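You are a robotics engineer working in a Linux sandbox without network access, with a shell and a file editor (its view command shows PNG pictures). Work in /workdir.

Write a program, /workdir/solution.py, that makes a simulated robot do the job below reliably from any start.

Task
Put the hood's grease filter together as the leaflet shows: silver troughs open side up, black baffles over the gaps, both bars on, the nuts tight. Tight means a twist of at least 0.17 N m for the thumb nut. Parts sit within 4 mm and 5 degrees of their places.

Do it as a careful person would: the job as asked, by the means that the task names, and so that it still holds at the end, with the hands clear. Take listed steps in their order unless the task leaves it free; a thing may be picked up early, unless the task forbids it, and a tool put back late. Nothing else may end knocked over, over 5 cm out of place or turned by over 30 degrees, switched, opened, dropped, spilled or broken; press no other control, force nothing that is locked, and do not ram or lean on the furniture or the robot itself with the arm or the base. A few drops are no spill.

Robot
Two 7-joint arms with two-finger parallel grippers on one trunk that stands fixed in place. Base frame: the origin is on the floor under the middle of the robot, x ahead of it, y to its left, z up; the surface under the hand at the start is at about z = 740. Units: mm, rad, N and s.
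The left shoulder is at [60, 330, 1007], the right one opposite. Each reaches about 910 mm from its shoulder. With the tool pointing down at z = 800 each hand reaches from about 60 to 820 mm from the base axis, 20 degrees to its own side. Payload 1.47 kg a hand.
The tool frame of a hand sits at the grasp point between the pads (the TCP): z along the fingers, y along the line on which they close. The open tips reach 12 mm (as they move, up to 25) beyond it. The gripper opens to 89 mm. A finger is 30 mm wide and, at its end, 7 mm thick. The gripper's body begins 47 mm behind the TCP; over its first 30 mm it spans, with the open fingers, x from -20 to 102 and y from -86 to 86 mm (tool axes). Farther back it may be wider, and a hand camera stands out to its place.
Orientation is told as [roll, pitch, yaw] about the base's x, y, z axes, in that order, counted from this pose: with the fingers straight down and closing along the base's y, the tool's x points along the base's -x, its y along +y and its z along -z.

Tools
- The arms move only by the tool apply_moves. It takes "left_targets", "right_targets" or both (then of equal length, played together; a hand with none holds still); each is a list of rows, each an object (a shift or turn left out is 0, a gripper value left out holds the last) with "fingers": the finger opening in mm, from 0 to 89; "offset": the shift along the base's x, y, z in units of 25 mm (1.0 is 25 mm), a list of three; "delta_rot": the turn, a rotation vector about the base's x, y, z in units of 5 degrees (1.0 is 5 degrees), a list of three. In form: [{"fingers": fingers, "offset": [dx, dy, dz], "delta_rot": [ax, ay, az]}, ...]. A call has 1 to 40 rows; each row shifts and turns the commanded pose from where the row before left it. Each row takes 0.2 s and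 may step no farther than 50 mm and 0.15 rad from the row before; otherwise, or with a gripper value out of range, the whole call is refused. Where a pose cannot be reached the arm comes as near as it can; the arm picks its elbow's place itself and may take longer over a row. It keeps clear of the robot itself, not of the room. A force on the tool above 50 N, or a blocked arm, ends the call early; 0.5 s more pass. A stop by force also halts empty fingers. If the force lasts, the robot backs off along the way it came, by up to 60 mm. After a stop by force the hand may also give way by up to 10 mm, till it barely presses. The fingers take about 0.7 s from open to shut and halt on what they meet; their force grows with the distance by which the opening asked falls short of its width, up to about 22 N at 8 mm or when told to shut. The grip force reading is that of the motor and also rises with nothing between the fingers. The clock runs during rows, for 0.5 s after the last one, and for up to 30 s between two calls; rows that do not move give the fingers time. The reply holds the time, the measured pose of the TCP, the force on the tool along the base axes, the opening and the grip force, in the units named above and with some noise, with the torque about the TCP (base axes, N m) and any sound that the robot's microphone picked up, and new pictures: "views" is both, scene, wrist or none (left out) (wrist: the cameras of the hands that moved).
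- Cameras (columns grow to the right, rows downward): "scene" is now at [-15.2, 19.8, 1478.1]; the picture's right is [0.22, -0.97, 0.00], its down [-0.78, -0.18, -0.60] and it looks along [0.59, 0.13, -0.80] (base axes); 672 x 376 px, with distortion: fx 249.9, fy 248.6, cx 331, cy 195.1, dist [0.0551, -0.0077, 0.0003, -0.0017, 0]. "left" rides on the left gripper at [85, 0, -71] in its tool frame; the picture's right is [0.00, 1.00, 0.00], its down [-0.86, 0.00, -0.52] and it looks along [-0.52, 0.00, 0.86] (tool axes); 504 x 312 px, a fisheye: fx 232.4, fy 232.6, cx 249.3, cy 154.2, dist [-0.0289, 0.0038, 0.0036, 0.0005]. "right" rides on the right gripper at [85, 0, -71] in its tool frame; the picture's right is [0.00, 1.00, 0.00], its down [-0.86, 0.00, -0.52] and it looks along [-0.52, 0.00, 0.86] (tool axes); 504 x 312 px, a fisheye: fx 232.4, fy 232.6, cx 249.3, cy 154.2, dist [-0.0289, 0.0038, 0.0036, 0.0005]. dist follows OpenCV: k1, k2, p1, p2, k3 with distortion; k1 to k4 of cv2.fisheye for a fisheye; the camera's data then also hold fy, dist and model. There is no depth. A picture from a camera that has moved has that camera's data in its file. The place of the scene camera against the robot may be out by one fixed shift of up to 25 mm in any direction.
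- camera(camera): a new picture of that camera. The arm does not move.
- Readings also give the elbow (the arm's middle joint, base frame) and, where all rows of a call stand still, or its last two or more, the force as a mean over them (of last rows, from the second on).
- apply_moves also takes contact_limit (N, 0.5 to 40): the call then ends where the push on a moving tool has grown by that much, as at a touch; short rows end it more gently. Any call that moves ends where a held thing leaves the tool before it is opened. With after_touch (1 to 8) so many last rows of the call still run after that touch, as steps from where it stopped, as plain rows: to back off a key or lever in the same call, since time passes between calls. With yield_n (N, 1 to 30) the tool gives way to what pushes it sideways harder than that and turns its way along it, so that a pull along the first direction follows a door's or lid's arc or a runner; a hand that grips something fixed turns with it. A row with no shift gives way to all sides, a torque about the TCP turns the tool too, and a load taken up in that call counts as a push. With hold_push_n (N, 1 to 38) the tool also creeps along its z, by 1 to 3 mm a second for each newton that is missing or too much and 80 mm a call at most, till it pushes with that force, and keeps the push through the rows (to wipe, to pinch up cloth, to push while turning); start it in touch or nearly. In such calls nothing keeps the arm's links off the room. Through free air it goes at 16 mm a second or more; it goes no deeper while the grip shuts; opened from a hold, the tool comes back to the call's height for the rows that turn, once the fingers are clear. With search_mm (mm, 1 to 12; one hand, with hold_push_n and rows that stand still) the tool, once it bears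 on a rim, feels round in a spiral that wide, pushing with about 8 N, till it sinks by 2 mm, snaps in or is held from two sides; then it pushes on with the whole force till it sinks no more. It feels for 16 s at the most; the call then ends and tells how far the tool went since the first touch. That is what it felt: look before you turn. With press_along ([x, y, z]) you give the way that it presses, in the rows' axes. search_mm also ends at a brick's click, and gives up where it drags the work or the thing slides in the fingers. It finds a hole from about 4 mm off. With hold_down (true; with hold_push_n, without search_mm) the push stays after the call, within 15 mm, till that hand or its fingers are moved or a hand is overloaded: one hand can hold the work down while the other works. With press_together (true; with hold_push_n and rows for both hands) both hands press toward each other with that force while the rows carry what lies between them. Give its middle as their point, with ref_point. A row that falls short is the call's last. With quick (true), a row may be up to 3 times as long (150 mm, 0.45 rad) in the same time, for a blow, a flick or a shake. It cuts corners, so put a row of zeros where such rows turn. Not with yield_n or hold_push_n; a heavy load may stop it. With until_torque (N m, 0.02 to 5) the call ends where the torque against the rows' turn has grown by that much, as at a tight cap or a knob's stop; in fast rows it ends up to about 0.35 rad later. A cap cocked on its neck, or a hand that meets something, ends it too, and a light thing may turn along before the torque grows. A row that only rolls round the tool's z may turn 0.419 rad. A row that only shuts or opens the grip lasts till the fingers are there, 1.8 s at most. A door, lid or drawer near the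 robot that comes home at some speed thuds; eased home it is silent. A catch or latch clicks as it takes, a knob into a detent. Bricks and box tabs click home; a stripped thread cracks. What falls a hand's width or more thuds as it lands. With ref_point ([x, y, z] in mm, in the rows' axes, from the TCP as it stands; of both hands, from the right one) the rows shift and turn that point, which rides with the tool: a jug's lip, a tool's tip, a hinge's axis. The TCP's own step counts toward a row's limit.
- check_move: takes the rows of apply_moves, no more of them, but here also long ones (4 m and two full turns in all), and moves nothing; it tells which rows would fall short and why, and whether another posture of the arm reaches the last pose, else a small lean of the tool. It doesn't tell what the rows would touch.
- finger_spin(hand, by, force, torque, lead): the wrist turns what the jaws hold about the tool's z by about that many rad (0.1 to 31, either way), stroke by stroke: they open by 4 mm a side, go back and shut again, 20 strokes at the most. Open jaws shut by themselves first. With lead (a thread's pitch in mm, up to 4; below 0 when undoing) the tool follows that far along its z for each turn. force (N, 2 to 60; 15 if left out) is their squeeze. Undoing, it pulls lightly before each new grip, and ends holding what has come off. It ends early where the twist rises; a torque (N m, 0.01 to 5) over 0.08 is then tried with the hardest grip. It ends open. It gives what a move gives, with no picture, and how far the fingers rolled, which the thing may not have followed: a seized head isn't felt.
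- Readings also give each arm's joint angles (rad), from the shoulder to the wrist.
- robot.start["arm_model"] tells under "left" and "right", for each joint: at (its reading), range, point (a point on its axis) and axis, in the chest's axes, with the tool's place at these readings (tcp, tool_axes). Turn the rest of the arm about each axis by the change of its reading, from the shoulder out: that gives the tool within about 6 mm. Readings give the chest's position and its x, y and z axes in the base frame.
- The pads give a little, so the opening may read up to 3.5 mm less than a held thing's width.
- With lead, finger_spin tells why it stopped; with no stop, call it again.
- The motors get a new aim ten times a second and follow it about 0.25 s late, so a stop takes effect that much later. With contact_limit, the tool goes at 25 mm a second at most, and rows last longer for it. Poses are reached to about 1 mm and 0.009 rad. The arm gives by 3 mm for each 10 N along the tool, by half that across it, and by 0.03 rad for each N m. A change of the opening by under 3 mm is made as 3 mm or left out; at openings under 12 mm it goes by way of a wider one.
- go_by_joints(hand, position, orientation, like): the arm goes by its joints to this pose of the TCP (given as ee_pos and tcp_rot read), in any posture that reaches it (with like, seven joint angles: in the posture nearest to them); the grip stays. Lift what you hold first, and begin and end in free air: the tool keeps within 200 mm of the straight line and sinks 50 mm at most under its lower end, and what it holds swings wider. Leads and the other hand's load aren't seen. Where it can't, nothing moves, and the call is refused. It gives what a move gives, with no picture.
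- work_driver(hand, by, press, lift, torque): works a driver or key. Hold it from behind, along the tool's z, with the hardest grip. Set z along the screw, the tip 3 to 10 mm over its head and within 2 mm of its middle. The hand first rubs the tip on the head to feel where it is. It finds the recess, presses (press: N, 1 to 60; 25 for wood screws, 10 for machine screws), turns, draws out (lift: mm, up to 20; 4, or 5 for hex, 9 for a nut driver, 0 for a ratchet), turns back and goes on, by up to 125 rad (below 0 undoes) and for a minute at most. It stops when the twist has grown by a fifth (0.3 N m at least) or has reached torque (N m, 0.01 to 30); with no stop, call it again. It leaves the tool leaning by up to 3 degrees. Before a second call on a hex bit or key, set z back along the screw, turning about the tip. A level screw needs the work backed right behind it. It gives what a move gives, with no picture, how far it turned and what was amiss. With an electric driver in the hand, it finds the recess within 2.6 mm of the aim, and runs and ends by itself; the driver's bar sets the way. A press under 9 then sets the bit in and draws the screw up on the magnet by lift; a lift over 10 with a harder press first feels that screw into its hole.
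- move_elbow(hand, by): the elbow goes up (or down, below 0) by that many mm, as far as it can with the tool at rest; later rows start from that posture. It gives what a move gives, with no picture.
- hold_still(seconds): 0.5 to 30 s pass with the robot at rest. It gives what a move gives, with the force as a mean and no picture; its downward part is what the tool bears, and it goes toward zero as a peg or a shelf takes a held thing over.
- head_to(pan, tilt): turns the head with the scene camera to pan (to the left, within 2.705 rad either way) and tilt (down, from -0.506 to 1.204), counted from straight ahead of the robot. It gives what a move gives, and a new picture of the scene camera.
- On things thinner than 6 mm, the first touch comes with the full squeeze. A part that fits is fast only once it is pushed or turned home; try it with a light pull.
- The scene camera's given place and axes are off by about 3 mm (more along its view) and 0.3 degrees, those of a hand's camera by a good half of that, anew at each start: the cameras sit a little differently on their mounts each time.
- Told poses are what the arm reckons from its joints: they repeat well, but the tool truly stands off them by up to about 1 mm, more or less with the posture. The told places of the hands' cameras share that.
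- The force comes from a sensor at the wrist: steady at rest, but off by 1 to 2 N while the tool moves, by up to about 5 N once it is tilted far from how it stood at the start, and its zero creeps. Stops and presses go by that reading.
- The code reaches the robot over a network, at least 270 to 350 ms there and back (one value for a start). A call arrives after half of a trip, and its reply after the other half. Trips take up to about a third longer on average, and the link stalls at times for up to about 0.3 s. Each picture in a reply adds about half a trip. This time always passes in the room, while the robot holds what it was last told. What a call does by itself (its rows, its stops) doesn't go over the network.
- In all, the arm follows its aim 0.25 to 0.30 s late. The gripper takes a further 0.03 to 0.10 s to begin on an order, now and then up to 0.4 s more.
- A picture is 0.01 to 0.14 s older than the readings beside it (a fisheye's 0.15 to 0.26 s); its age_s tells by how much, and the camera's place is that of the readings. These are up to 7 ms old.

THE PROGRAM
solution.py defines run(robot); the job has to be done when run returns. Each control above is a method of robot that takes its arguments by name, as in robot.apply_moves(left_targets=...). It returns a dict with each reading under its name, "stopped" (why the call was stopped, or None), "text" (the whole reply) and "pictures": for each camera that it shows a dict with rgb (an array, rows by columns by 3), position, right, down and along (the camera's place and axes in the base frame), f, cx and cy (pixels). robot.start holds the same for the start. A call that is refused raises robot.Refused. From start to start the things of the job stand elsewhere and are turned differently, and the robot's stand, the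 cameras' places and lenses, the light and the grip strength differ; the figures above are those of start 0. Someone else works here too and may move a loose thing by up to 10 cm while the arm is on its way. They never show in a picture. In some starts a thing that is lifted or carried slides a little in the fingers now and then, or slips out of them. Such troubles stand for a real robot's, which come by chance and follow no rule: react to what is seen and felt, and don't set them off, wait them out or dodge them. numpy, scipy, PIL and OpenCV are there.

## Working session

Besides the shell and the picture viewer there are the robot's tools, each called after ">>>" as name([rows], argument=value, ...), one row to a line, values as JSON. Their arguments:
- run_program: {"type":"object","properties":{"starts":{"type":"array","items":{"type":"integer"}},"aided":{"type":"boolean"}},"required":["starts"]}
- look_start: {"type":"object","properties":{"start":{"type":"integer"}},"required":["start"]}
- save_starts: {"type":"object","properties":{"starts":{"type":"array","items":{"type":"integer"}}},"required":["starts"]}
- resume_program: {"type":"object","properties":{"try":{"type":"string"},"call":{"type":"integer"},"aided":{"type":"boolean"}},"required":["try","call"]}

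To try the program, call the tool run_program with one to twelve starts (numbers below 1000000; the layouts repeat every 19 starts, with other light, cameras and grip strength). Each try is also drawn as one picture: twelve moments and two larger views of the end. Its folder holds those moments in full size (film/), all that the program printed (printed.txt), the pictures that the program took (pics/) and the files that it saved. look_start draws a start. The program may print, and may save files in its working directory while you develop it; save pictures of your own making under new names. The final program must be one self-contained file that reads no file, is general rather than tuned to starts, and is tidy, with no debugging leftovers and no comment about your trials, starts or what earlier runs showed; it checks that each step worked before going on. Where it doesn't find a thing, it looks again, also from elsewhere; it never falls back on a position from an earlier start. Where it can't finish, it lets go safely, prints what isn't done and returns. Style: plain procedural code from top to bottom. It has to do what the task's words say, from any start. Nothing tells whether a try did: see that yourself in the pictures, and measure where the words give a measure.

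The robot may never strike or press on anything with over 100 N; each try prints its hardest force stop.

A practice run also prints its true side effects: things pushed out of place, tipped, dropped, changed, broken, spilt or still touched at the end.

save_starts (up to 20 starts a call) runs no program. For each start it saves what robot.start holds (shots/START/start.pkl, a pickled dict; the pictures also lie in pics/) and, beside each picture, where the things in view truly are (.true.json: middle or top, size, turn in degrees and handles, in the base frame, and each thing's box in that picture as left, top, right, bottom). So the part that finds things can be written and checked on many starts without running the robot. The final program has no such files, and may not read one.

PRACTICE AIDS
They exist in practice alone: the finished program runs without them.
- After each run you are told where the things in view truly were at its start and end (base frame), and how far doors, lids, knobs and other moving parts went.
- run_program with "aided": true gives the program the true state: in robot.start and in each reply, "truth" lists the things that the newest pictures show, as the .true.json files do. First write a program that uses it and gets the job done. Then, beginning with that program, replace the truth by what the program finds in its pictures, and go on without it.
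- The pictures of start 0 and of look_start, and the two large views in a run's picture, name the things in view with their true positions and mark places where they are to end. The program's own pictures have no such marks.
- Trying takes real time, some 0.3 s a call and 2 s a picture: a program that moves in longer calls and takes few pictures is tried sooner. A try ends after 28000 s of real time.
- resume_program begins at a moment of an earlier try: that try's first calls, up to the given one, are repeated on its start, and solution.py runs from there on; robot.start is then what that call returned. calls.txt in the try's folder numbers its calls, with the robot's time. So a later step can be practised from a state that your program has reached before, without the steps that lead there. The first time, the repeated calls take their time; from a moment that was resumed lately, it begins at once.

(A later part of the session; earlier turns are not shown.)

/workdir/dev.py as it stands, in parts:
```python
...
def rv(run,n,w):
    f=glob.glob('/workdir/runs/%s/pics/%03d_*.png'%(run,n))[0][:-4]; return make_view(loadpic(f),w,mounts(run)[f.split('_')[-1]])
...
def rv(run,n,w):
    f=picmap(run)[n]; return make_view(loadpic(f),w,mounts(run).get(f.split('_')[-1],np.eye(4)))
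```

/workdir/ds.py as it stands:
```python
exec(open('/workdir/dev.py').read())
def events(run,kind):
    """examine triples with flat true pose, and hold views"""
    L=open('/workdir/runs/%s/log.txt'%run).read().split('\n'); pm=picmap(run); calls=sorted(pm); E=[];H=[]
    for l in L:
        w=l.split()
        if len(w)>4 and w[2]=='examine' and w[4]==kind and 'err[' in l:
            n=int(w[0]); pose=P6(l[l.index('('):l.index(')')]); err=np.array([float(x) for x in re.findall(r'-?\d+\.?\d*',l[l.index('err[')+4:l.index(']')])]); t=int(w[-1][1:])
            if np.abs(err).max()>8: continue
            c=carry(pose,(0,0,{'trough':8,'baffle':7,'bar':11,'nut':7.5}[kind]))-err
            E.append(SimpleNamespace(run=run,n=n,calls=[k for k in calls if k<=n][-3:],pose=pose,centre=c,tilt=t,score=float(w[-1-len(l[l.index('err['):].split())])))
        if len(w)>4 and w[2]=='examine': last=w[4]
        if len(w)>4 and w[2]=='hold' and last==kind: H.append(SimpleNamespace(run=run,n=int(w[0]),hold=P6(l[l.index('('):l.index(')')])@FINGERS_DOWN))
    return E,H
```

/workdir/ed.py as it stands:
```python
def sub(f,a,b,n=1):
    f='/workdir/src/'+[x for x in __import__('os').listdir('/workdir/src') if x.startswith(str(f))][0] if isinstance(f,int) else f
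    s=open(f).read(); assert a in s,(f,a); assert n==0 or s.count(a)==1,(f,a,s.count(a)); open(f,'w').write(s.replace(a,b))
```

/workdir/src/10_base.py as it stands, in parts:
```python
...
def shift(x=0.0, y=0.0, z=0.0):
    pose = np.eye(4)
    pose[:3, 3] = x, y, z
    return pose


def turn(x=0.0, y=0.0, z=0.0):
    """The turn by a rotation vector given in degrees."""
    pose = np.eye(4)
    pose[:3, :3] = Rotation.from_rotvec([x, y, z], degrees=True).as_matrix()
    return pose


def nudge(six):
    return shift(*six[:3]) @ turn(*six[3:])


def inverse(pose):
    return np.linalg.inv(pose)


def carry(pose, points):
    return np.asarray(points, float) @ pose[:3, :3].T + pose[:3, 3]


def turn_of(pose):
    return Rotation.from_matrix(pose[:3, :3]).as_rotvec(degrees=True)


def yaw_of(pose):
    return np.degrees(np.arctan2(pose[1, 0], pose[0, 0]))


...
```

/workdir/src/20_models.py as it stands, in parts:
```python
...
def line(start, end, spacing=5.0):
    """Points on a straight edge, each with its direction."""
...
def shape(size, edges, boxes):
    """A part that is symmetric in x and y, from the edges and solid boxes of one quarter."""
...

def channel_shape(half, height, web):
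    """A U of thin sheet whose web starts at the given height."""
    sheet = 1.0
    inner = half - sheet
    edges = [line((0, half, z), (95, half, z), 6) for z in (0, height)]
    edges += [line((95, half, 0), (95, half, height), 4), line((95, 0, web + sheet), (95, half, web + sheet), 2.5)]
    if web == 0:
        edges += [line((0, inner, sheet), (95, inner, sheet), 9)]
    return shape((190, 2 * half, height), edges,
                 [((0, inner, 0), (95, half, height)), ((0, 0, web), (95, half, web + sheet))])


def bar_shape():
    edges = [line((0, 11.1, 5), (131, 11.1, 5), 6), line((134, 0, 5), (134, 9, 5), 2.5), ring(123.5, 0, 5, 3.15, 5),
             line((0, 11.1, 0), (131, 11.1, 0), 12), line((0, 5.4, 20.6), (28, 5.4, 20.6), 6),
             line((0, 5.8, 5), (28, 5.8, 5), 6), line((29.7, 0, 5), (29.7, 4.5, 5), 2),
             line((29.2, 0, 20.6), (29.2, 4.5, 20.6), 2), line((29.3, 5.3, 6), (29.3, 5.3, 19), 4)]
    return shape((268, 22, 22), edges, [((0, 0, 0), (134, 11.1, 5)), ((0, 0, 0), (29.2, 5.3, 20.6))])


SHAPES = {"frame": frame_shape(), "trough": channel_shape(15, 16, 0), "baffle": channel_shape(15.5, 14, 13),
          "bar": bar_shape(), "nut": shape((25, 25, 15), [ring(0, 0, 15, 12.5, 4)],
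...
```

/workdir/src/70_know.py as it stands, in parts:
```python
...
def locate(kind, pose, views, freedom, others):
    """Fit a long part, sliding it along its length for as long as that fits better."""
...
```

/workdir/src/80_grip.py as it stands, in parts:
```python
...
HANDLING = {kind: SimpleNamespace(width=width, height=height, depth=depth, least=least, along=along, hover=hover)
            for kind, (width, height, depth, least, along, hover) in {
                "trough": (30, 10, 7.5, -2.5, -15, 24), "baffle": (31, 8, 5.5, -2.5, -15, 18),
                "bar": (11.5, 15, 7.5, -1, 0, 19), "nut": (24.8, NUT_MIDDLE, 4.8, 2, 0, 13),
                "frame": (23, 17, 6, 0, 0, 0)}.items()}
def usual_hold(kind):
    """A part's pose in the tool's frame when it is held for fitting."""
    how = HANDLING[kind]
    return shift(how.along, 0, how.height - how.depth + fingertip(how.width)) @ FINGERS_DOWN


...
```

View /workdir/tmp/m.png

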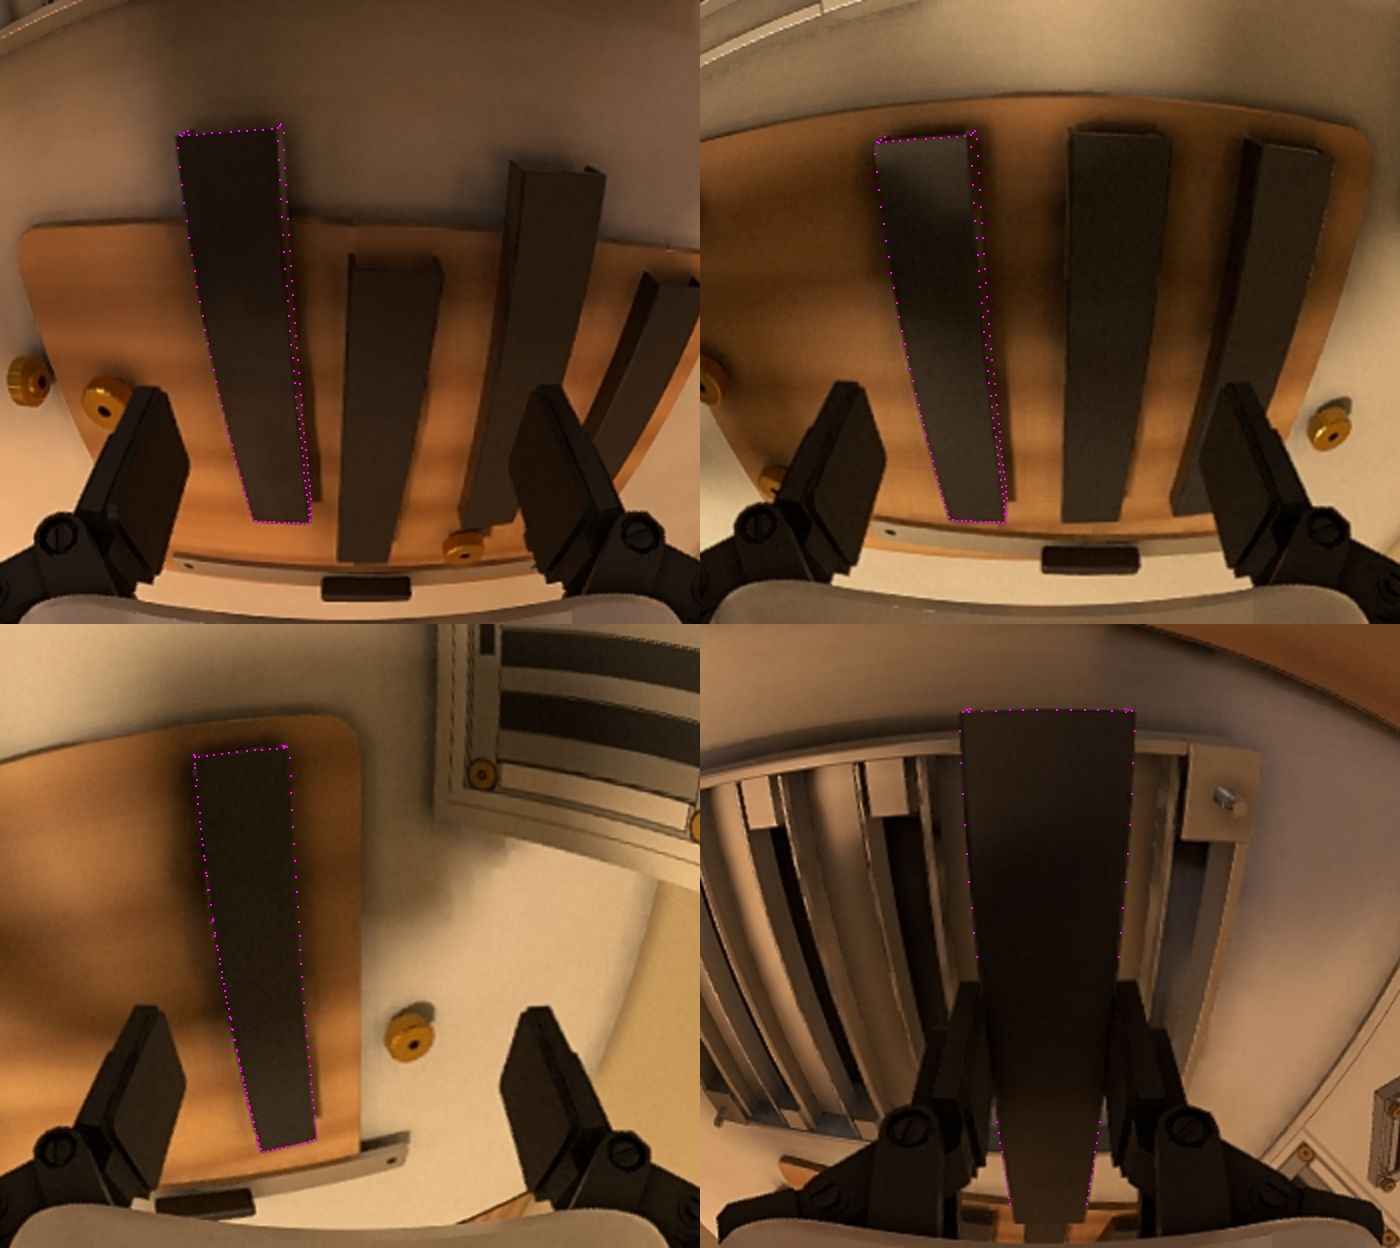

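```bash
cd /workdir && grep -h -A4 'examine.*baffle' runs/022_start1/log.txt runs/019_start6/log.txt | grep shut | awk '{print $NF}' | tr '\n' ' '; cat > /tmp/e3.py <<'EOF'
from ed import sub
s=open('/workdir/src/20_models.py').read()
a=s.index('def channel_shape'); b=s.index('def bar_shape')
s=s[:a]+'''def trough_shape():
    edges = [line((0, y, z), (95, y, z), spacing) for y, z, spacing in ((14.5, 15.6, 6), (15.2, 0.9, 6), (12.6, 1.6, 9))]
    edges += [line((95, y, 1), (95, y, 15.6), 4) for y in (13, 15)] + [line((95, 0, 2.1), (95, 13, 2.1), 1.6)]
    return shape((190, 30, 16), edges, [((0, 13, 0), (95, 15, 15.5)), ((0, 0, 0), (95, 15, 1.5))])


def baffle_shape():
    edges = [line((0, 15.1, z), (95, 15.1, z), 6) for z in (0, 13.8)]
    edges += [line((95, 15, 1), (95, 15, 13.7), 4), line((95, 0, 13.7), (95, 15, 13.7), 2)]
    return shape((190, 30, 14), edges, [((0, 13, 0), (95, 15, 13.7)), ((0, 0, 12), (95, 15, 13.7))])


'''+s[b:]
s=s.replace('"trough": channel_shape(15, 16, 0), "baffle": channel_shape(15.5, 14, 13),','"trough": trough_shape(), "baffle": baffle_shape(),')
open('/workdir/src/20_models.py','w').write(s)
EOF
python3 /tmp/e3.py; cat > t5.py <<'EOF'
exec(open('/workdir/ds.py').read())
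RUNS=sys.argv[1:] or ('022_start0','022_start1','022_start3','022_start4','019_start6')
rs=np.random.default_rng(0)
for kind,c in (('trough',8),('baffle',7),('bar',11)):
    E=[];H=[]
    for r in RUNS:
        e,h=events(r,kind); E+=e[:7]; H+=h[:5]
    F=[];S=[]
    for e in E:
        if e.tilt: continue
        V=[rv(e.run,n,89) for n in e.calls]; flat=shift(*e.centre[:2],round(e.centre[2])-c)@turn(z=yaw_of(e.pose))
        p,s=locate(kind,flat@nudge(rs.normal(size=6)*(4,1.5,2,3,0.7,0.7)),V,(6,3,3,6,1.5,1.5),()); x=inverse(flat)@p
        F.append(np.r_[carry(x,(0,0,c))-(0,0,c),turn_of(x)]); S.append(s)
    F=np.array(F); print(kind,len(F),'score %.2f min %.2f'%(np.mean(S),min(S)),'mean',F.mean(0).round(1),'rms',np.sqrt((F**2).mean(0)).round(1),'max',abs(F).max(0).round(1))
    F=[]
    for h in H:
        v=rv(h.run,h.n,HANDLING[kind].width); V=[SimpleNamespace(**{**vars(v),"camera":inverse(v.tool)@v.camera})]
        p,s=locate(kind,usual_hold(kind),V,(3,0.15,1.5,0.15,0.4,0.1),()); x=inverse(usual_hold(kind))@p; F.append(np.r_[x[:3,3],turn_of(x),s])
    F=np.array(F); print('   hold',len(F),'mean',F.mean(0).round(2),'sd',F.std(0).round(2),'x',F[:,0].round(1),'z',F[:,2].round(1))
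EOF
python3 t5.py
```

```text
w30.8 w30.8 w30.8 w31.2 w31.3 w30.9 w30.9 w30.9 trough 31 score 0.67 min 0.57 mean [ 0.1 -0.   0.1  1.3 -0.2 -0.1] rms [0.8 0.4 0.5 1.7 0.4 0.2] max [1.6 1.  1.1 3.3 0.7 0.5]
   hold 22 mean [-0.14  0.    0.42  0.02  0.03 -0.04  0.71] sd [0.31 0.12 0.79 0.02 0.16 0.04 0.06] x [-0.6 -0.1 -0.8 -0.   0.5  0.  -0.  -0.1 -0.7 -0.2 -0.2  0.2  0.1  0.4
 -0.3 -0.4  0.1 -0.1 -0.1 -0.5 -0.1 -0.1] z [ 1.   0.7  0.2  1.3  0.9  0.9  0.7  0.7 -0.4 -0.2 -0.  -0.8 -0.9  1.8
  1.4  1.3  1.3  0.7 -0.1  0.  -0.5 -0.8]
baffle 14 score 0.77 min 0.71 mean [-0.1  0.1  0.2 -1.7 -0.1 -0.1] rms [0.7 0.4 0.6 2.3 0.3 0.1] max [1.2 0.9 1.  7.  0.5 0.3]
   hold 11 mean [ 0.51  0.08 -0.22 -0.02  0.07 -0.01  0.87] sd [0.5  0.11 0.78 0.02 0.14 0.09 0.04] x [ 0.1 -0.   0.1 -0.1  0.7  0.3  1.2  0.5  0.6  0.6  1.6] z [ 1.3 -1.5 -0.4 -0.6  0.5  0.3 -0.9 -0.9 -0.1 -0.8  0.6]
bar 4 score 0.82 min 0.77 mean [-0.4  0.2  0.7 -0.4 -0.3  0. ] rms [0.6 0.7 0.9 0.9 0.4 0. ] max [0.9 0.9 1.6 1.3 0.6 0. ]
   hold 7 mean [ 1.44  0.05 -0.15 -0.01  0.28 -0.02  0.83] sd [0.6  0.08 0.14 0.01 0.12 0.03 0.04] x [2.2 2.2 0.8 0.8 0.7 1.7 1.7] z [-0.2 -0.  -0.3 -0.3 -0.2  0.   0. ]
```

```bash
cd /workdir && cut -c1-170 runs/022_start1/log.txt | grep -v ' aim ' | sed -n '160,330p' | grep -vE '^ *[0-9]+ +[0-9]+ +(baffle|bar|nut|trough) \(| frame \(|  seat (trough|baffle)' | sed 's/stopped in row.*//' | tail -95
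```

```text
 525   952    hold (-15.3 0.1 30.2 | 0.02 -0.16 -0.07) 0.88
 532   960    laid -3.7 [535.8, 20.1, 776.6] F[0.3, -0.5, 0.6] T[0.04, 0.02, -0.02] w30.8 
 542   974 examine right baffle (735.3 -280.3 747.3 | -1.33 0.08 91.50) 0.84 err[ 0.2 -1.3 -0.7] t0
 545   976    grip (734.7 -265.2 775.6 | 0.00 0.00 -88.53) w31/44 room 5.0 shallow 0.0 exact 1 cost -10.5 seen 0.86 0.4
 553   986    shut [734.6, -265.2, 775.0] F[0.1, -0.4, 0.5] T[0.02, -0.01, -0.02] w31.2 
 556   991    hold (-15.1 0.1 30.3 | 0.02 -0.22 -0.03) 0.87
 559   997    laid -2.8 [487.6, 11.0, 777.3] F[0.2, -0.1, 0.5] T[-0.03, 0.01, -0.04] w30.8 
 573  1017 examine right bar (624.1 -420.4 748.7 | 0.30 -0.02 1.51) 0.60 err[-40.9  -9.5   0.7] t0
 576  1019    grip (623.9 -420.5 780.6 | -0.00 -0.00 -178.47) w12/24 room 2.5 shallow 0.0 exact 1 cost -6.8 seen 0.37 16.8
 576  1019 SETBACK the bar is no longer where it was | [623.8, -420.3, 834.8] F[0.4, -0.5, 0.4] T[0.09, 0.06, -0.03] w24.9 
 576  1019    truth [('bar', [665.0, -411.0, 759.0], 2.0, 0), ('nut', [678.0, -370.0, 755.0], -179.0, 0)]
 599  1055     trough 
 599  1055     baffle 
 605  1074 examine left bar (629.3 403.8 749.4 | -0.23 -0.59 -0.13) 0.77 err[-0.9  0.8  1.4] t0
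 608  1077    grip (629.2 403.9 780.6 | -0.00 0.00 179.99) w12/24 room 2.5 shallow 0.0 exact 1 cost -6.8 seen 0.83 0.5
 612  1084    shut [630.2, 403.1, 780.1] F[0.7, 0.0, 1.4] T[0.02, 0.4, -0.02] w12.0 
 615  1088    hold (-2.2 0.2 32.7 | 0.03 0.27 0.05) 0.76
 622  1096    laid 14.1 [548.1, 93.1, 810.7] F[-0.4, -0.4, -0.5] T[0.08, 0.06, 0.03] w12.0 
 623  1104    stir -0.1 [548.1, 93.3, 796.5] F[0.5, -0.2, 0.2] T[0.04, -0.04, -0.03] w12.0 
 627  1108    seat bar 1 (0.3 -0.3 -0.0 | -0.00 -0.16 -0.05) 0.73
 635  1122 examine right bar (665.3 -411.4 748.5 | 0.49 -0.15 1.57) 0.85 err[ 0.3 -0.5  0.5] t0
 638  1125    grip (665.2 -411.4 780.6 | -0.00 -0.00 -178.39) w12/24 room 2.5 shallow 0.0 exact 1 cost -6.8 seen 0.90 0.3
 646  1134    shut [665.2, -411.8, 779.9] F[-0.1, -0.3, 0.4] T[0.07, -0.06, -0.03] w12.0 
 649  1140    hold (-2.2 0.1 32.6 | 0.02 0.54 0.01) 0.81
 656  1148    laid 13.7 [578.8, -74.2, 810.2] F[-0.3, -0.5, 0.4] T[0.09, -0.11, -0.06] w12.0 
 657  1156    stir 1.5 [578.1, -75.2, 798.0] F[-0.3, 0.0, -0.4] T[0.09, 0.0, 0.02] w12.0 
 661  1160    seat bar 0 (0.8 -0.7 -0.3 | -0.52 -0.20 0.21) 0.75
 665  1164    seat bar 0 (0.8 -0.8 0.3 | -0.68 -0.14 -0.01) 0.79
 665  1164    seat bar 1 (0.6 -0.1 -0.1 | -0.13 -0.06 0.12) 0.76
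 671  1177 examine right nut (453.0 -258.6 752.0 | -1.80 88.32 -177.27) 0.78 err[-0.4 -0.1  0.2] t90
 674  1186    grip (427.3 -260.6 768.7 | 0.00 55.00 -175.48) w25/38 room 5.0 shallow 2.4 exact 0 cost -0.5 seen 0.79 0.4
 678  1192    shut [426.7, -260.6, 767.3] F[-0.9, -1.4, 0.1] T[0.16, -0.05, 0.15] w23.9 
 682  1204    down (402.7 147.2 769.3 | -0.00 -25.00 -90.00) above 0.8 True
 692  1228 examine left nut (402.3 136.4 740.0 | -2.59 -0.65 0.01) 0.97 err[-0.8  0.8  0.5] t0
 695  1231    grip (402.2 136.9 769.9 | 0.00 0.00 60.00) w25/38 room 5.0 shallow 0.0 exact 1 cost -10.5 seen 0.86 0.4
 699  1238    shut [402.3, 136.1, 769.0] F[0.2, -0.4, -0.2] T[0.07, 0.06, 0.0] w23.9 
 704  1252    hold (-1.7 0.2 29.7 | 0.06 -1.36 -0.00) 0.80
 707  1257    tap [3 0] 777.4 True [1.0, 0.1, -0.2]
 714  1264    tap [0. 0.] 777.4 True [0.6, 0.0, 0.2]
 723  1272    tap [-0.8  0. ] 777.5 True [1.1, -0.1, 0.1]
 732  1280    tap [0.8 0. ] 776.7 True [0.2, 0.4, 0.0]
 739  1287    tap [-0.4 -0.7] 777.7 True [1.4, -0.1, -0.1]
 748  1296    tap [-0.4  0.7] 777.6 True [0.8, -0.2, -0.1]
 757  1304    tap [ 0.4 -0.7] 777.1 True [0.6, -0.2, -0.1]
 762  1309    tap [0.4 0.7] 776.7 True [0.7, 0.6, -0.2]
 771  1317    tap [-1.2 -0.7] 777.6 True [0.9, -0.3, 0.1]
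 778  1324    tap [-1.2  0.7] 777.6 True [0.6, 0.0, 0.1]
 785  1331    tap [ 1.2 -0.7] 776.0 True [0.5, -0.1, -0.7]
 794  1340    tap [1.2 0.7] 774.4 True [1.5, -0.1, 0.1]
 795  1404    spin [667.6, 115.3, 802.1] F[0.5, -0.1, -0.4] T[0.0, 0.09, -0.01] w37.6 fingers rolled: 17.628 | strokes: 7
 796  1464    spin [667.6, 114.5, 800.4] F[0.5, 0.0, -0.2] T[0.0, 0.09, 0.0] w37.6 fingers rolled: 15.708 | strokes: 6
 797  1498    spin [667.8, 114.7, 799.8] F[0.6, 0.0, -0.1] T[-0.01, 0.13, 0.01] w37.6 fingers rolled: 4.485 | strokes: 4 | stopped: the twist at the wrist rose to the tor
 803  1509    seat nut 0 (0.0 0.0 0.4 | -1.31 -0.80 0.01) 0.72
 811  1528 examine right nut (477.7 -354.9 747.9 | -2.96 0.38 -0.01) 0.92 err[-0.3 -0.5  0.4] t0
 814  1532    grip (477.8 -354.3 777.9 | 0.00 0.00 -90.00) w25/38 room 5.0 shallow 0.0 exact 1 cost -10.5 seen 0.78 0.2
 818  1538    shut [477.5, -354.3, 776.6] F[0.1, -0.7, 0.4] T[0.11, -0.01, -0.04] w24.9 
 823  1551    hold (-1.2 0.1 29.4 | 0.05 -1.08 -0.00) 0.90
 828  1558    tap [3 0] 777.1 True [-0.1, -0.4, 0.4]
 833  1563    tap [0. 0.] 774.3 True [0.7, -0.4, -2.9]
 834  1628    spin [698.9, -53.1, 803.5] F[0.0, -0.7, 0.3] T[0.12, 0.0, -0.05] w37.6 fingers rolled: 19.722 | strokes: 7
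 835  1689    spin [698.0, -52.6, 801.9] F[0.5, -0.6, 0.2] T[0.11, 0.06, -0.05] w37.6 fingers rolled: 15.708 | strokes: 6
 836  1733    spin [699.1, -52.6, 800.9] F[0.2, -0.6, 0.5] T[0.1, 0.03, -0.05] w37.6 fingers rolled: 6.72 | strokes: 5 | stopped: the twist at the wrist rose to the torqu
 842  1745    seat nut 1 (-0.3 0.1 0.1 | 0.32 -0.15 -0.00) 0.85
 848  1760 examine right nut (494.6 -261.7 748.6 | -3.82 -0.78 0.03) 0.93 err[ 0.5 -0.2  1.1] t0
 851  1764    grip (494.4 -260.9 777.9 | 0.00 0.00 -60.00) w25/38 room 5.0 shallow 0.0 exact 1 cost -10.5 seen 0.87 0.3
 859  1773    shut [494.5, -260.7, 777.1] F[0.3, -0.7, 0.4] T[0.13, 0.02, -0.05] w24.9 
 864  1787    hold (-0.5 0.1 29.6 | 0.03 -0.85 -0.00) 0.88
 871  1795    tap [3 0] 777.6 True [0.2, -0.2, 0.5]
 878  1802    tap [0. 0.] 777.1 True [0.1, -1.3, 0.3]
 887  1810    tap [-0.8  0. ] 776.9 True [0.0, -0.9, 0.5]
 896  1819    tap [0.8 0. ] 774.9 True [0.7, -0.2, -2.1]
 897  1884    spin [456.2, -96.8, 802.5] F[0.1, -0.4, 0.4] T[0.09, 0.01, -0.05] w38.0 fingers rolled: 19.548 | strokes: 7
 898  1944    spin [455.3, -96.5, 800.5] F[0.1, -0.6, 0.6] T[0.11, 0.02, -0.05] w37.6 fingers rolled: 15.708 | strokes: 6
 899  1978    spin [456.2, -97.1, 799.6] F[0.0, -0.8, 0.3] T[0.15, 0.0, -0.05] w37.6 fingers rolled: 3.578 | strokes: 4 | stopped: the twist at the wrist rose to the torq
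 905  1990    seat nut 3 (0.3 0.3 0.7 | 0.84 0.03 0.00) 0.82
 911  2005 examine right nut (678.3 -370.9 749.2 | -3.08 -1.01 0.03) 0.93 err[ 0.2 -0.5  1.7] t0
 914  2012    grip (678.1 -370.4 777.9 | 0.00 0.00 150.00) w25/38 room 5.0 shallow 0.0 exact 1 cost -10.5 seen 0.88 0.1
 922  2022    shut [677.5, -370.8, 777.0] F[-0.5, -0.2, 0.7] T[0.11, 0.0, -0.05] w25.3 
 927  2034    hold (-0.6 0.1 29.5 | 0.02 -0.48 -0.00) 0.89
 930  2039    tap [3 0] 777.5 True [0.1, -0.5, 0.7]
 937  2046    tap [0. 0.] 774.7 True [-0.2, -0.5, 1.1]
 938  2110    spin [425.8, 70.9, 801.4] F[-0.1, -0.1, 0.5] T[0.05, -0.01, -0.04] w38.0 fingers rolled: 19.722 | strokes: 7
 939  2170    spin [425.0, 70.9, 799.9] F[0.0, -0.2, 0.5] T[0.07, 0.01, -0.05] w38.0 fingers rolled: 15.708 | strokes: 6
 940  2194    spin [424.8, 70.6, 799.6] F[-0.1, -0.1, 0.7] T[0.06, -0.01, -0.05] w37.6 fingers rolled: 2.304 | strokes: 3 | stopped: the twist at the wrist rose to the to
 946  2209    seat nut 2 (0.2 0.3 0.2 | 0.09 0.34 0.00) 0.80
 950  2216    seat nut 0 (-0.7 -0.0 0.1 | -0.92 1.14 -0.01) 0.87
 950  2216    seat nut 1 (-0.3 -0.4 -0.1 | 0.23 -0.65 -0.00) 0.87
 950  2216    seat nut 2 (0.0 0.2 -1.0 | -0.27 -0.03 0.00) 0.92
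 950  2216    seat nut 3 (0.8 -0.3 0.4 | 0.66 -0.27 -0.00) 0.85
 957  2226    grip (430.8 -15.1 775.7 | 0.00 0.00 -79.41) w5/18 room 5.0 shallow 0.0 exact 0 cost 3.1 seen 0.85 1.0
 963  2235    shut [430.9, -15.1, 777.5] F[0.0, -0.5, 0.8] T[0.24, 0.01, -0.15] w4.8 
 964  2237    slid [19.7 -0.3 -0. ] [447.4, -14.9, 777.6] F[2.3, 1.2, 0.6] T[0.1, -0.04, 0.06] w4.8 
```

```bash
cd /workdir && cut -c1-170 runs/022_start3/log.txt | grep -E 'examine|grip|down|SETBACK|slid|stock|shut' | sed 's/stopped in row.*//' | head -70; cat t2.py
```

```text
  24    41 stock frame (679.1 91.3 740.0 | -0.00 -0.00 96.08) 0.58 [np.float64(0.52), np.float64(0.29)] leaflet [900. 110.] 0.85 3
  45    94    grip (589.5 104.4 776.3 | 0.00 0.00 96.36) w23/36 room 5.0 shallow 0.0 exact 0 cost 5.4 seen 0.58 0.4
  53   105    shut [590.7, 105.2, 775.6] F[-0.1, -0.7, 0.2] T[0.13, -0.14, 0.06] w22.1 
  54   110    slid [-89.50697058  -9.40756169   0.        ] [500.5, 95.6, 775.5] F[1.5, 0.5, 0.1] T[-0.17, -0.1, 0.15] w22.1 
  66   127 examine left trough (604.4 365.2 746.5 | -1.06 -1.26 90.45) 0.59 err[-0.7  0.  -1.5] t0
  69   130    grip (604.3 350.0 775.7 | -0.00 -0.00 90.41) w30/43 room 5.0 shallow 0.0 exact 1 cost -10.5 seen 0.66 0.7
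  77   141    shut [605.8, 351.2, 774.3] F[-0.3, -0.6, 0.6] T[0.17, 0.01, 0.04] w30.0 
  97   168 examine left trough (663.6 365.0 746.3 | 3.11 -1.76 90.34) 0.60 err[-1.  -0.3 -1.8] t0
 100   172    grip (664.0 349.9 775.7 | 0.00 -0.00 90.07) w30/43 room 5.0 shallow 0.0 exact 1 cost -10.5 seen 0.66 0.5
 108   182    shut [665.1, 350.3, 774.4] F[-0.1, -0.4, 0.0] T[0.09, -0.01, 0.01] w30.0 
 128   209 examine left trough (725.6 365.0 747.4 | -4.94 -1.22 90.23) 0.60 err[-0.  -0.2 -0.7] t0
 131   212    grip (724.1 350.0 775.7 | 0.00 -0.00 90.22) w30/43 room 5.0 shallow 0.0 exact 1 cost -10.5 seen 0.66 0.4
 139   222    shut [724.8, 350.4, 774.7] F[0.1, -0.7, 0.2] T[0.06, -0.02, 0.0] w30.0 
 197   374 SETBACK the trough does not go into its place | [623.0, 83.8, 789.0] F[-0.6, -1.3, 2.7] T[0.18, -0.19, -0.03] w30.0 
 201   384    down (430.0 24.3 766.0 | 0.00 -2.85 90.00) above 0.4 True
 225   426 stock frame (590.9 81.3 740.0 | -0.00 0.00 96.60) 0.59 [np.float64(0.51), np.float64(0.32)] leaflet [910. 106.] 0.90 3
 231   446 examine right trough (431.3 39.2 741.0 | -4.03 0.34 90.14) 0.67 err[-0.2  0.2  1. ] t0
 234   449    grip (430.4 54.0 767.7 | 0.00 -0.00 -89.85) w30/43 room 5.0 shallow 0.0 exact 1 cost -10.5 seen 0.68 0.2
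 238   456    shut [430.4, 53.4, 766.9] F[0.0, -0.2, -0.2] T[0.18, 0.0, 0.02] w30.0 
 256   486 examine left trough (786.2 365.3 746.4 | -7.24 -1.37 90.53) 0.61 err[ 0.2  0.1 -1.7] t0
 259   489    grip (782.9 350.1 775.7 | -3.00 -0.07 90.19) w30/43 room 5.0 shallow 0.8 exact 0 cost -6.5 seen 0.69 0.3
 267   499    shut [783.5, 350.6, 774.8] F[0.5, -0.4, -0.1] T[0.07, 0.07, 0.01] w30.4 
 271   509    down (451.4 342.1 765.3 | 0.00 -0.07 90.00) above 1.5 True
 279   518 examine left trough (450.1 356.4 739.1 | 4.94 -1.03 89.86) 0.60 err[-1.2 -0.7 -1. ] t0
 282   521    grip (451.0 341.5 767.7 | 0.00 -0.00 89.84) w30/43 room 5.0 shallow 0.0 exact 1 cost -10.5 seen 0.56 0.7
 286   528    shut [452.6, 342.0, 766.3] F[0.5, -0.7, 0.7] T[-0.08, 0.11, -0.02] w30.0 
 303   560 examine left trough (851.3 442.6 745.6 | -0.76 -1.69 105.10) 0.56 err[ 0.3  0.3 -2.4] t0
 306   563    grip (827.3 452.1 777.9 | -14.93 1.49 104.63) w1/14 room 5.0 shallow 3.7 exact 0 cost 2.9 seen 0.55 0.8
 312   571    shut [827.6, 452.7, 776.9] F[1.0, -0.5, 0.2] T[0.09, 0.13, 0.03] w2.3 
 316   581    down (437.3 371.7 765.7 | 0.00 1.55 90.00) above 4.1 True
 324   590 examine left trough (449.2 356.5 739.2 | 4.92 -0.82 89.75) 0.60 err[-1.2  0.3 -0.9] t0
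 327   594    grip (450.1 341.5 767.7 | 0.00 -0.00 89.78) w30/43 room 5.0 shallow 0.0 exact 1 cost -10.5 seen 0.59 0.9
 333   602    shut [451.2, 342.1, 766.6] F[0.8, -0.2, 0.4] T[0.21, 0.13, 0.01] w30.0 
 354   656 SETBACK the trough has shifted in the fingers | [645.3, 38.5, 824.2] F[0.5, -0.4, -1.1] T[0.06, 0.05, -0.02] w30.0 
 357   665    down (450.2 321.3 765.8 | 0.00 -1.86 90.00) above 1.3 True
 381   702 stock frame (591.5 81.7 740.0 | 0.00 0.00 96.55) 0.63 [np.float64(0.51), np.float64(0.31)] leaflet [900. 108.] 0.90 3
 389   728 examine left trough (447.7 336.3 740.0 | 5.64 -0.50 90.42) 0.59 err[-1.5 -0.7 -0. ] t0
 392   731    grip (449.0 321.6 767.7 | 0.00 -0.00 90.55) w30/43 room 5.0 shallow 0.0 exact 1 cost -10.5 seen 0.58 0.4
 400   742    shut [450.1, 322.2, 766.9] F[0.2, -1.0, 0.3] T[0.05, 0.07, -0.05] w30.0 
 422   778 examine right baffle (646.5 -182.4 747.4 | -1.97 0.45 90.14) 0.74 err[ 0.2  0.7 -0.6] t0
 425   782    grip (646.2 -167.3 775.6 | 0.00 -0.00 -89.93) w31/44 room 5.0 shallow 0.0 exact 1 cost -10.5 seen 0.83 0.5
 433   792    shut [646.4, -167.3, 774.4] F[0.3, 0.2, -0.3] T[-0.01, 0.03, 0.01] w30.7 
 453   819 examine right baffle (706.9 -181.2 748.4 | -3.68 -0.10 90.15) 0.74 err[0.4 0.7 0.4] t0
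 456   823    grip (706.1 -166.4 775.6 | 0.00 -0.00 -89.76) w31/44 room 5.0 shallow 0.0 exact 1 cost -10.5 seen 0.82 0.4
 464   833    shut [706.7, -167.2, 774.9] F[0.0, 0.5, 0.2] T[-0.01, -0.01, 0.03] w30.7 
 480   858 examine right baffle (766.7 -181.6 747.4 | -2.36 0.43 90.19) 0.78 err[ 0.4  0.4 -0.6] t0
 483   860    grip (765.8 -181.6 775.6 | 1.47 0.30 -89.82) w31/44 room 5.0 shallow 0.4 exact 0 cost -6.3 seen 0.85 0.2
 489   869    shut [766.0, -182.4, 774.5] F[0.4, 0.6, 0.0] T[-0.1, 0.05, 0.03] w31.4 
 493   879    down (431.7 56.1 765.4 | 0.00 0.30 -90.00) above 1.4 True
 503   895 examine left baffle (432.2 58.2 737.1 | -6.58 -0.27 89.95) 0.70 err[-0.6  0.2 -2.9] t0
 506   898    grip (430.6 42.4 767.6 | 0.00 0.00 89.80) w31/44 room 5.0 shallow 0.0 exact 1 cost -10.5 seen 0.79 0.3
 514   908    shut [431.6, 42.9, 766.7] F[-0.2, -0.9, 0.3] T[0.14, -0.05, -0.02] w31.4 
 536   942 examine right baffle (826.6 -181.2 746.9 | -2.35 0.57 90.11) 0.76 err[ 0.4 -0.1 -1.1] t0
 536   942 SETBACK no baffle can be gripped where it lies | [834.8, -156.4, 835.1] F[0.5, -0.2, -0.7] T[0.02, 0.04, 0.05] w88.8 
 559   984 stock frame (591.3 81.5 740.0 | -0.00 0.00 96.67) 0.54 [np.float64(0.5), np.float64(0.43)] leaflet [900. 110.] 0.86 3
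 567  1009 examine right baffle (826.4 -181.2 747.4 | -1.93 0.27 90.22) 0.75 err[ 0.1 -0.2 -0.6] t0
 567  1009 SETBACK no baffle can be gripped where it lies | [832.6, -156.4, 834.9] F[0.6, 0.0, -0.7] T[0.02, 0.02, 0.04] w88.8 
exec(open('dev.py').read()); OFFLINE=1; exec(open('dbg.py').read())
import time
class R:
    def check_move(s,**k): return {'every row is in reach':1}
def mk(n):
    D=data(n); V,W=balanced(D); st=pickle.load(open('shots/%d/start.pkl'%n,'rb'))
    job=SimpleNamespace(robot=R(),reading=st,hand=None,held=None,frame=None,loose=[],filled=[],doubts=[],pulled=np.zeros(3))
    return job,V,D
if __name__=='__main__':
  def slide_frame(job,way): print('   SLIDE',way.round()); job.frame.pose=shift(*way)@job.frame.pose; g=plan_grip(job,'left',job.frame); print('     ',g and (show(g.tool@FINGERS_DOWN),g.width,g.wide,g.room))
  def move_aside(job,p,k=()): print('   ASIDE',p.kind,show(p.pose))
  def dbg_stock(*a): pass
  for n in DATA:
    job,V,D=mk(n); t=time.time(); take_stock(job,V); parts=truth_parts(D['truth'])
    print(n,'%.0fs'%(time.time()-t),len(job.loose),'matched',sum(match(parts,p.pose,[p.kind],9) is not None for p in job.loose),'min %.2f'%min(p.score for p in job.loose))
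    bring_frame_near(job); t=time.time()
    for p in job.loose:
        if p.kind=='nut': continue
        p.flat=tilt_of(p.pose)<5
        if p.flat: p.pose=level(p.pose,748 if p.pose[2,3]>744 else 740)
        h=hand_for(job,p); g=plan_grip(job,h,p)
        if not g or not g.exact: print('     ',p.kind,h,show(p.pose),g and (show(g.tool@FINGERS_DOWN),g.width,g.wide,round(g.room,1),round(g.shallow,1)))
    print('      plan %.1fs'%(time.time()-t))
```

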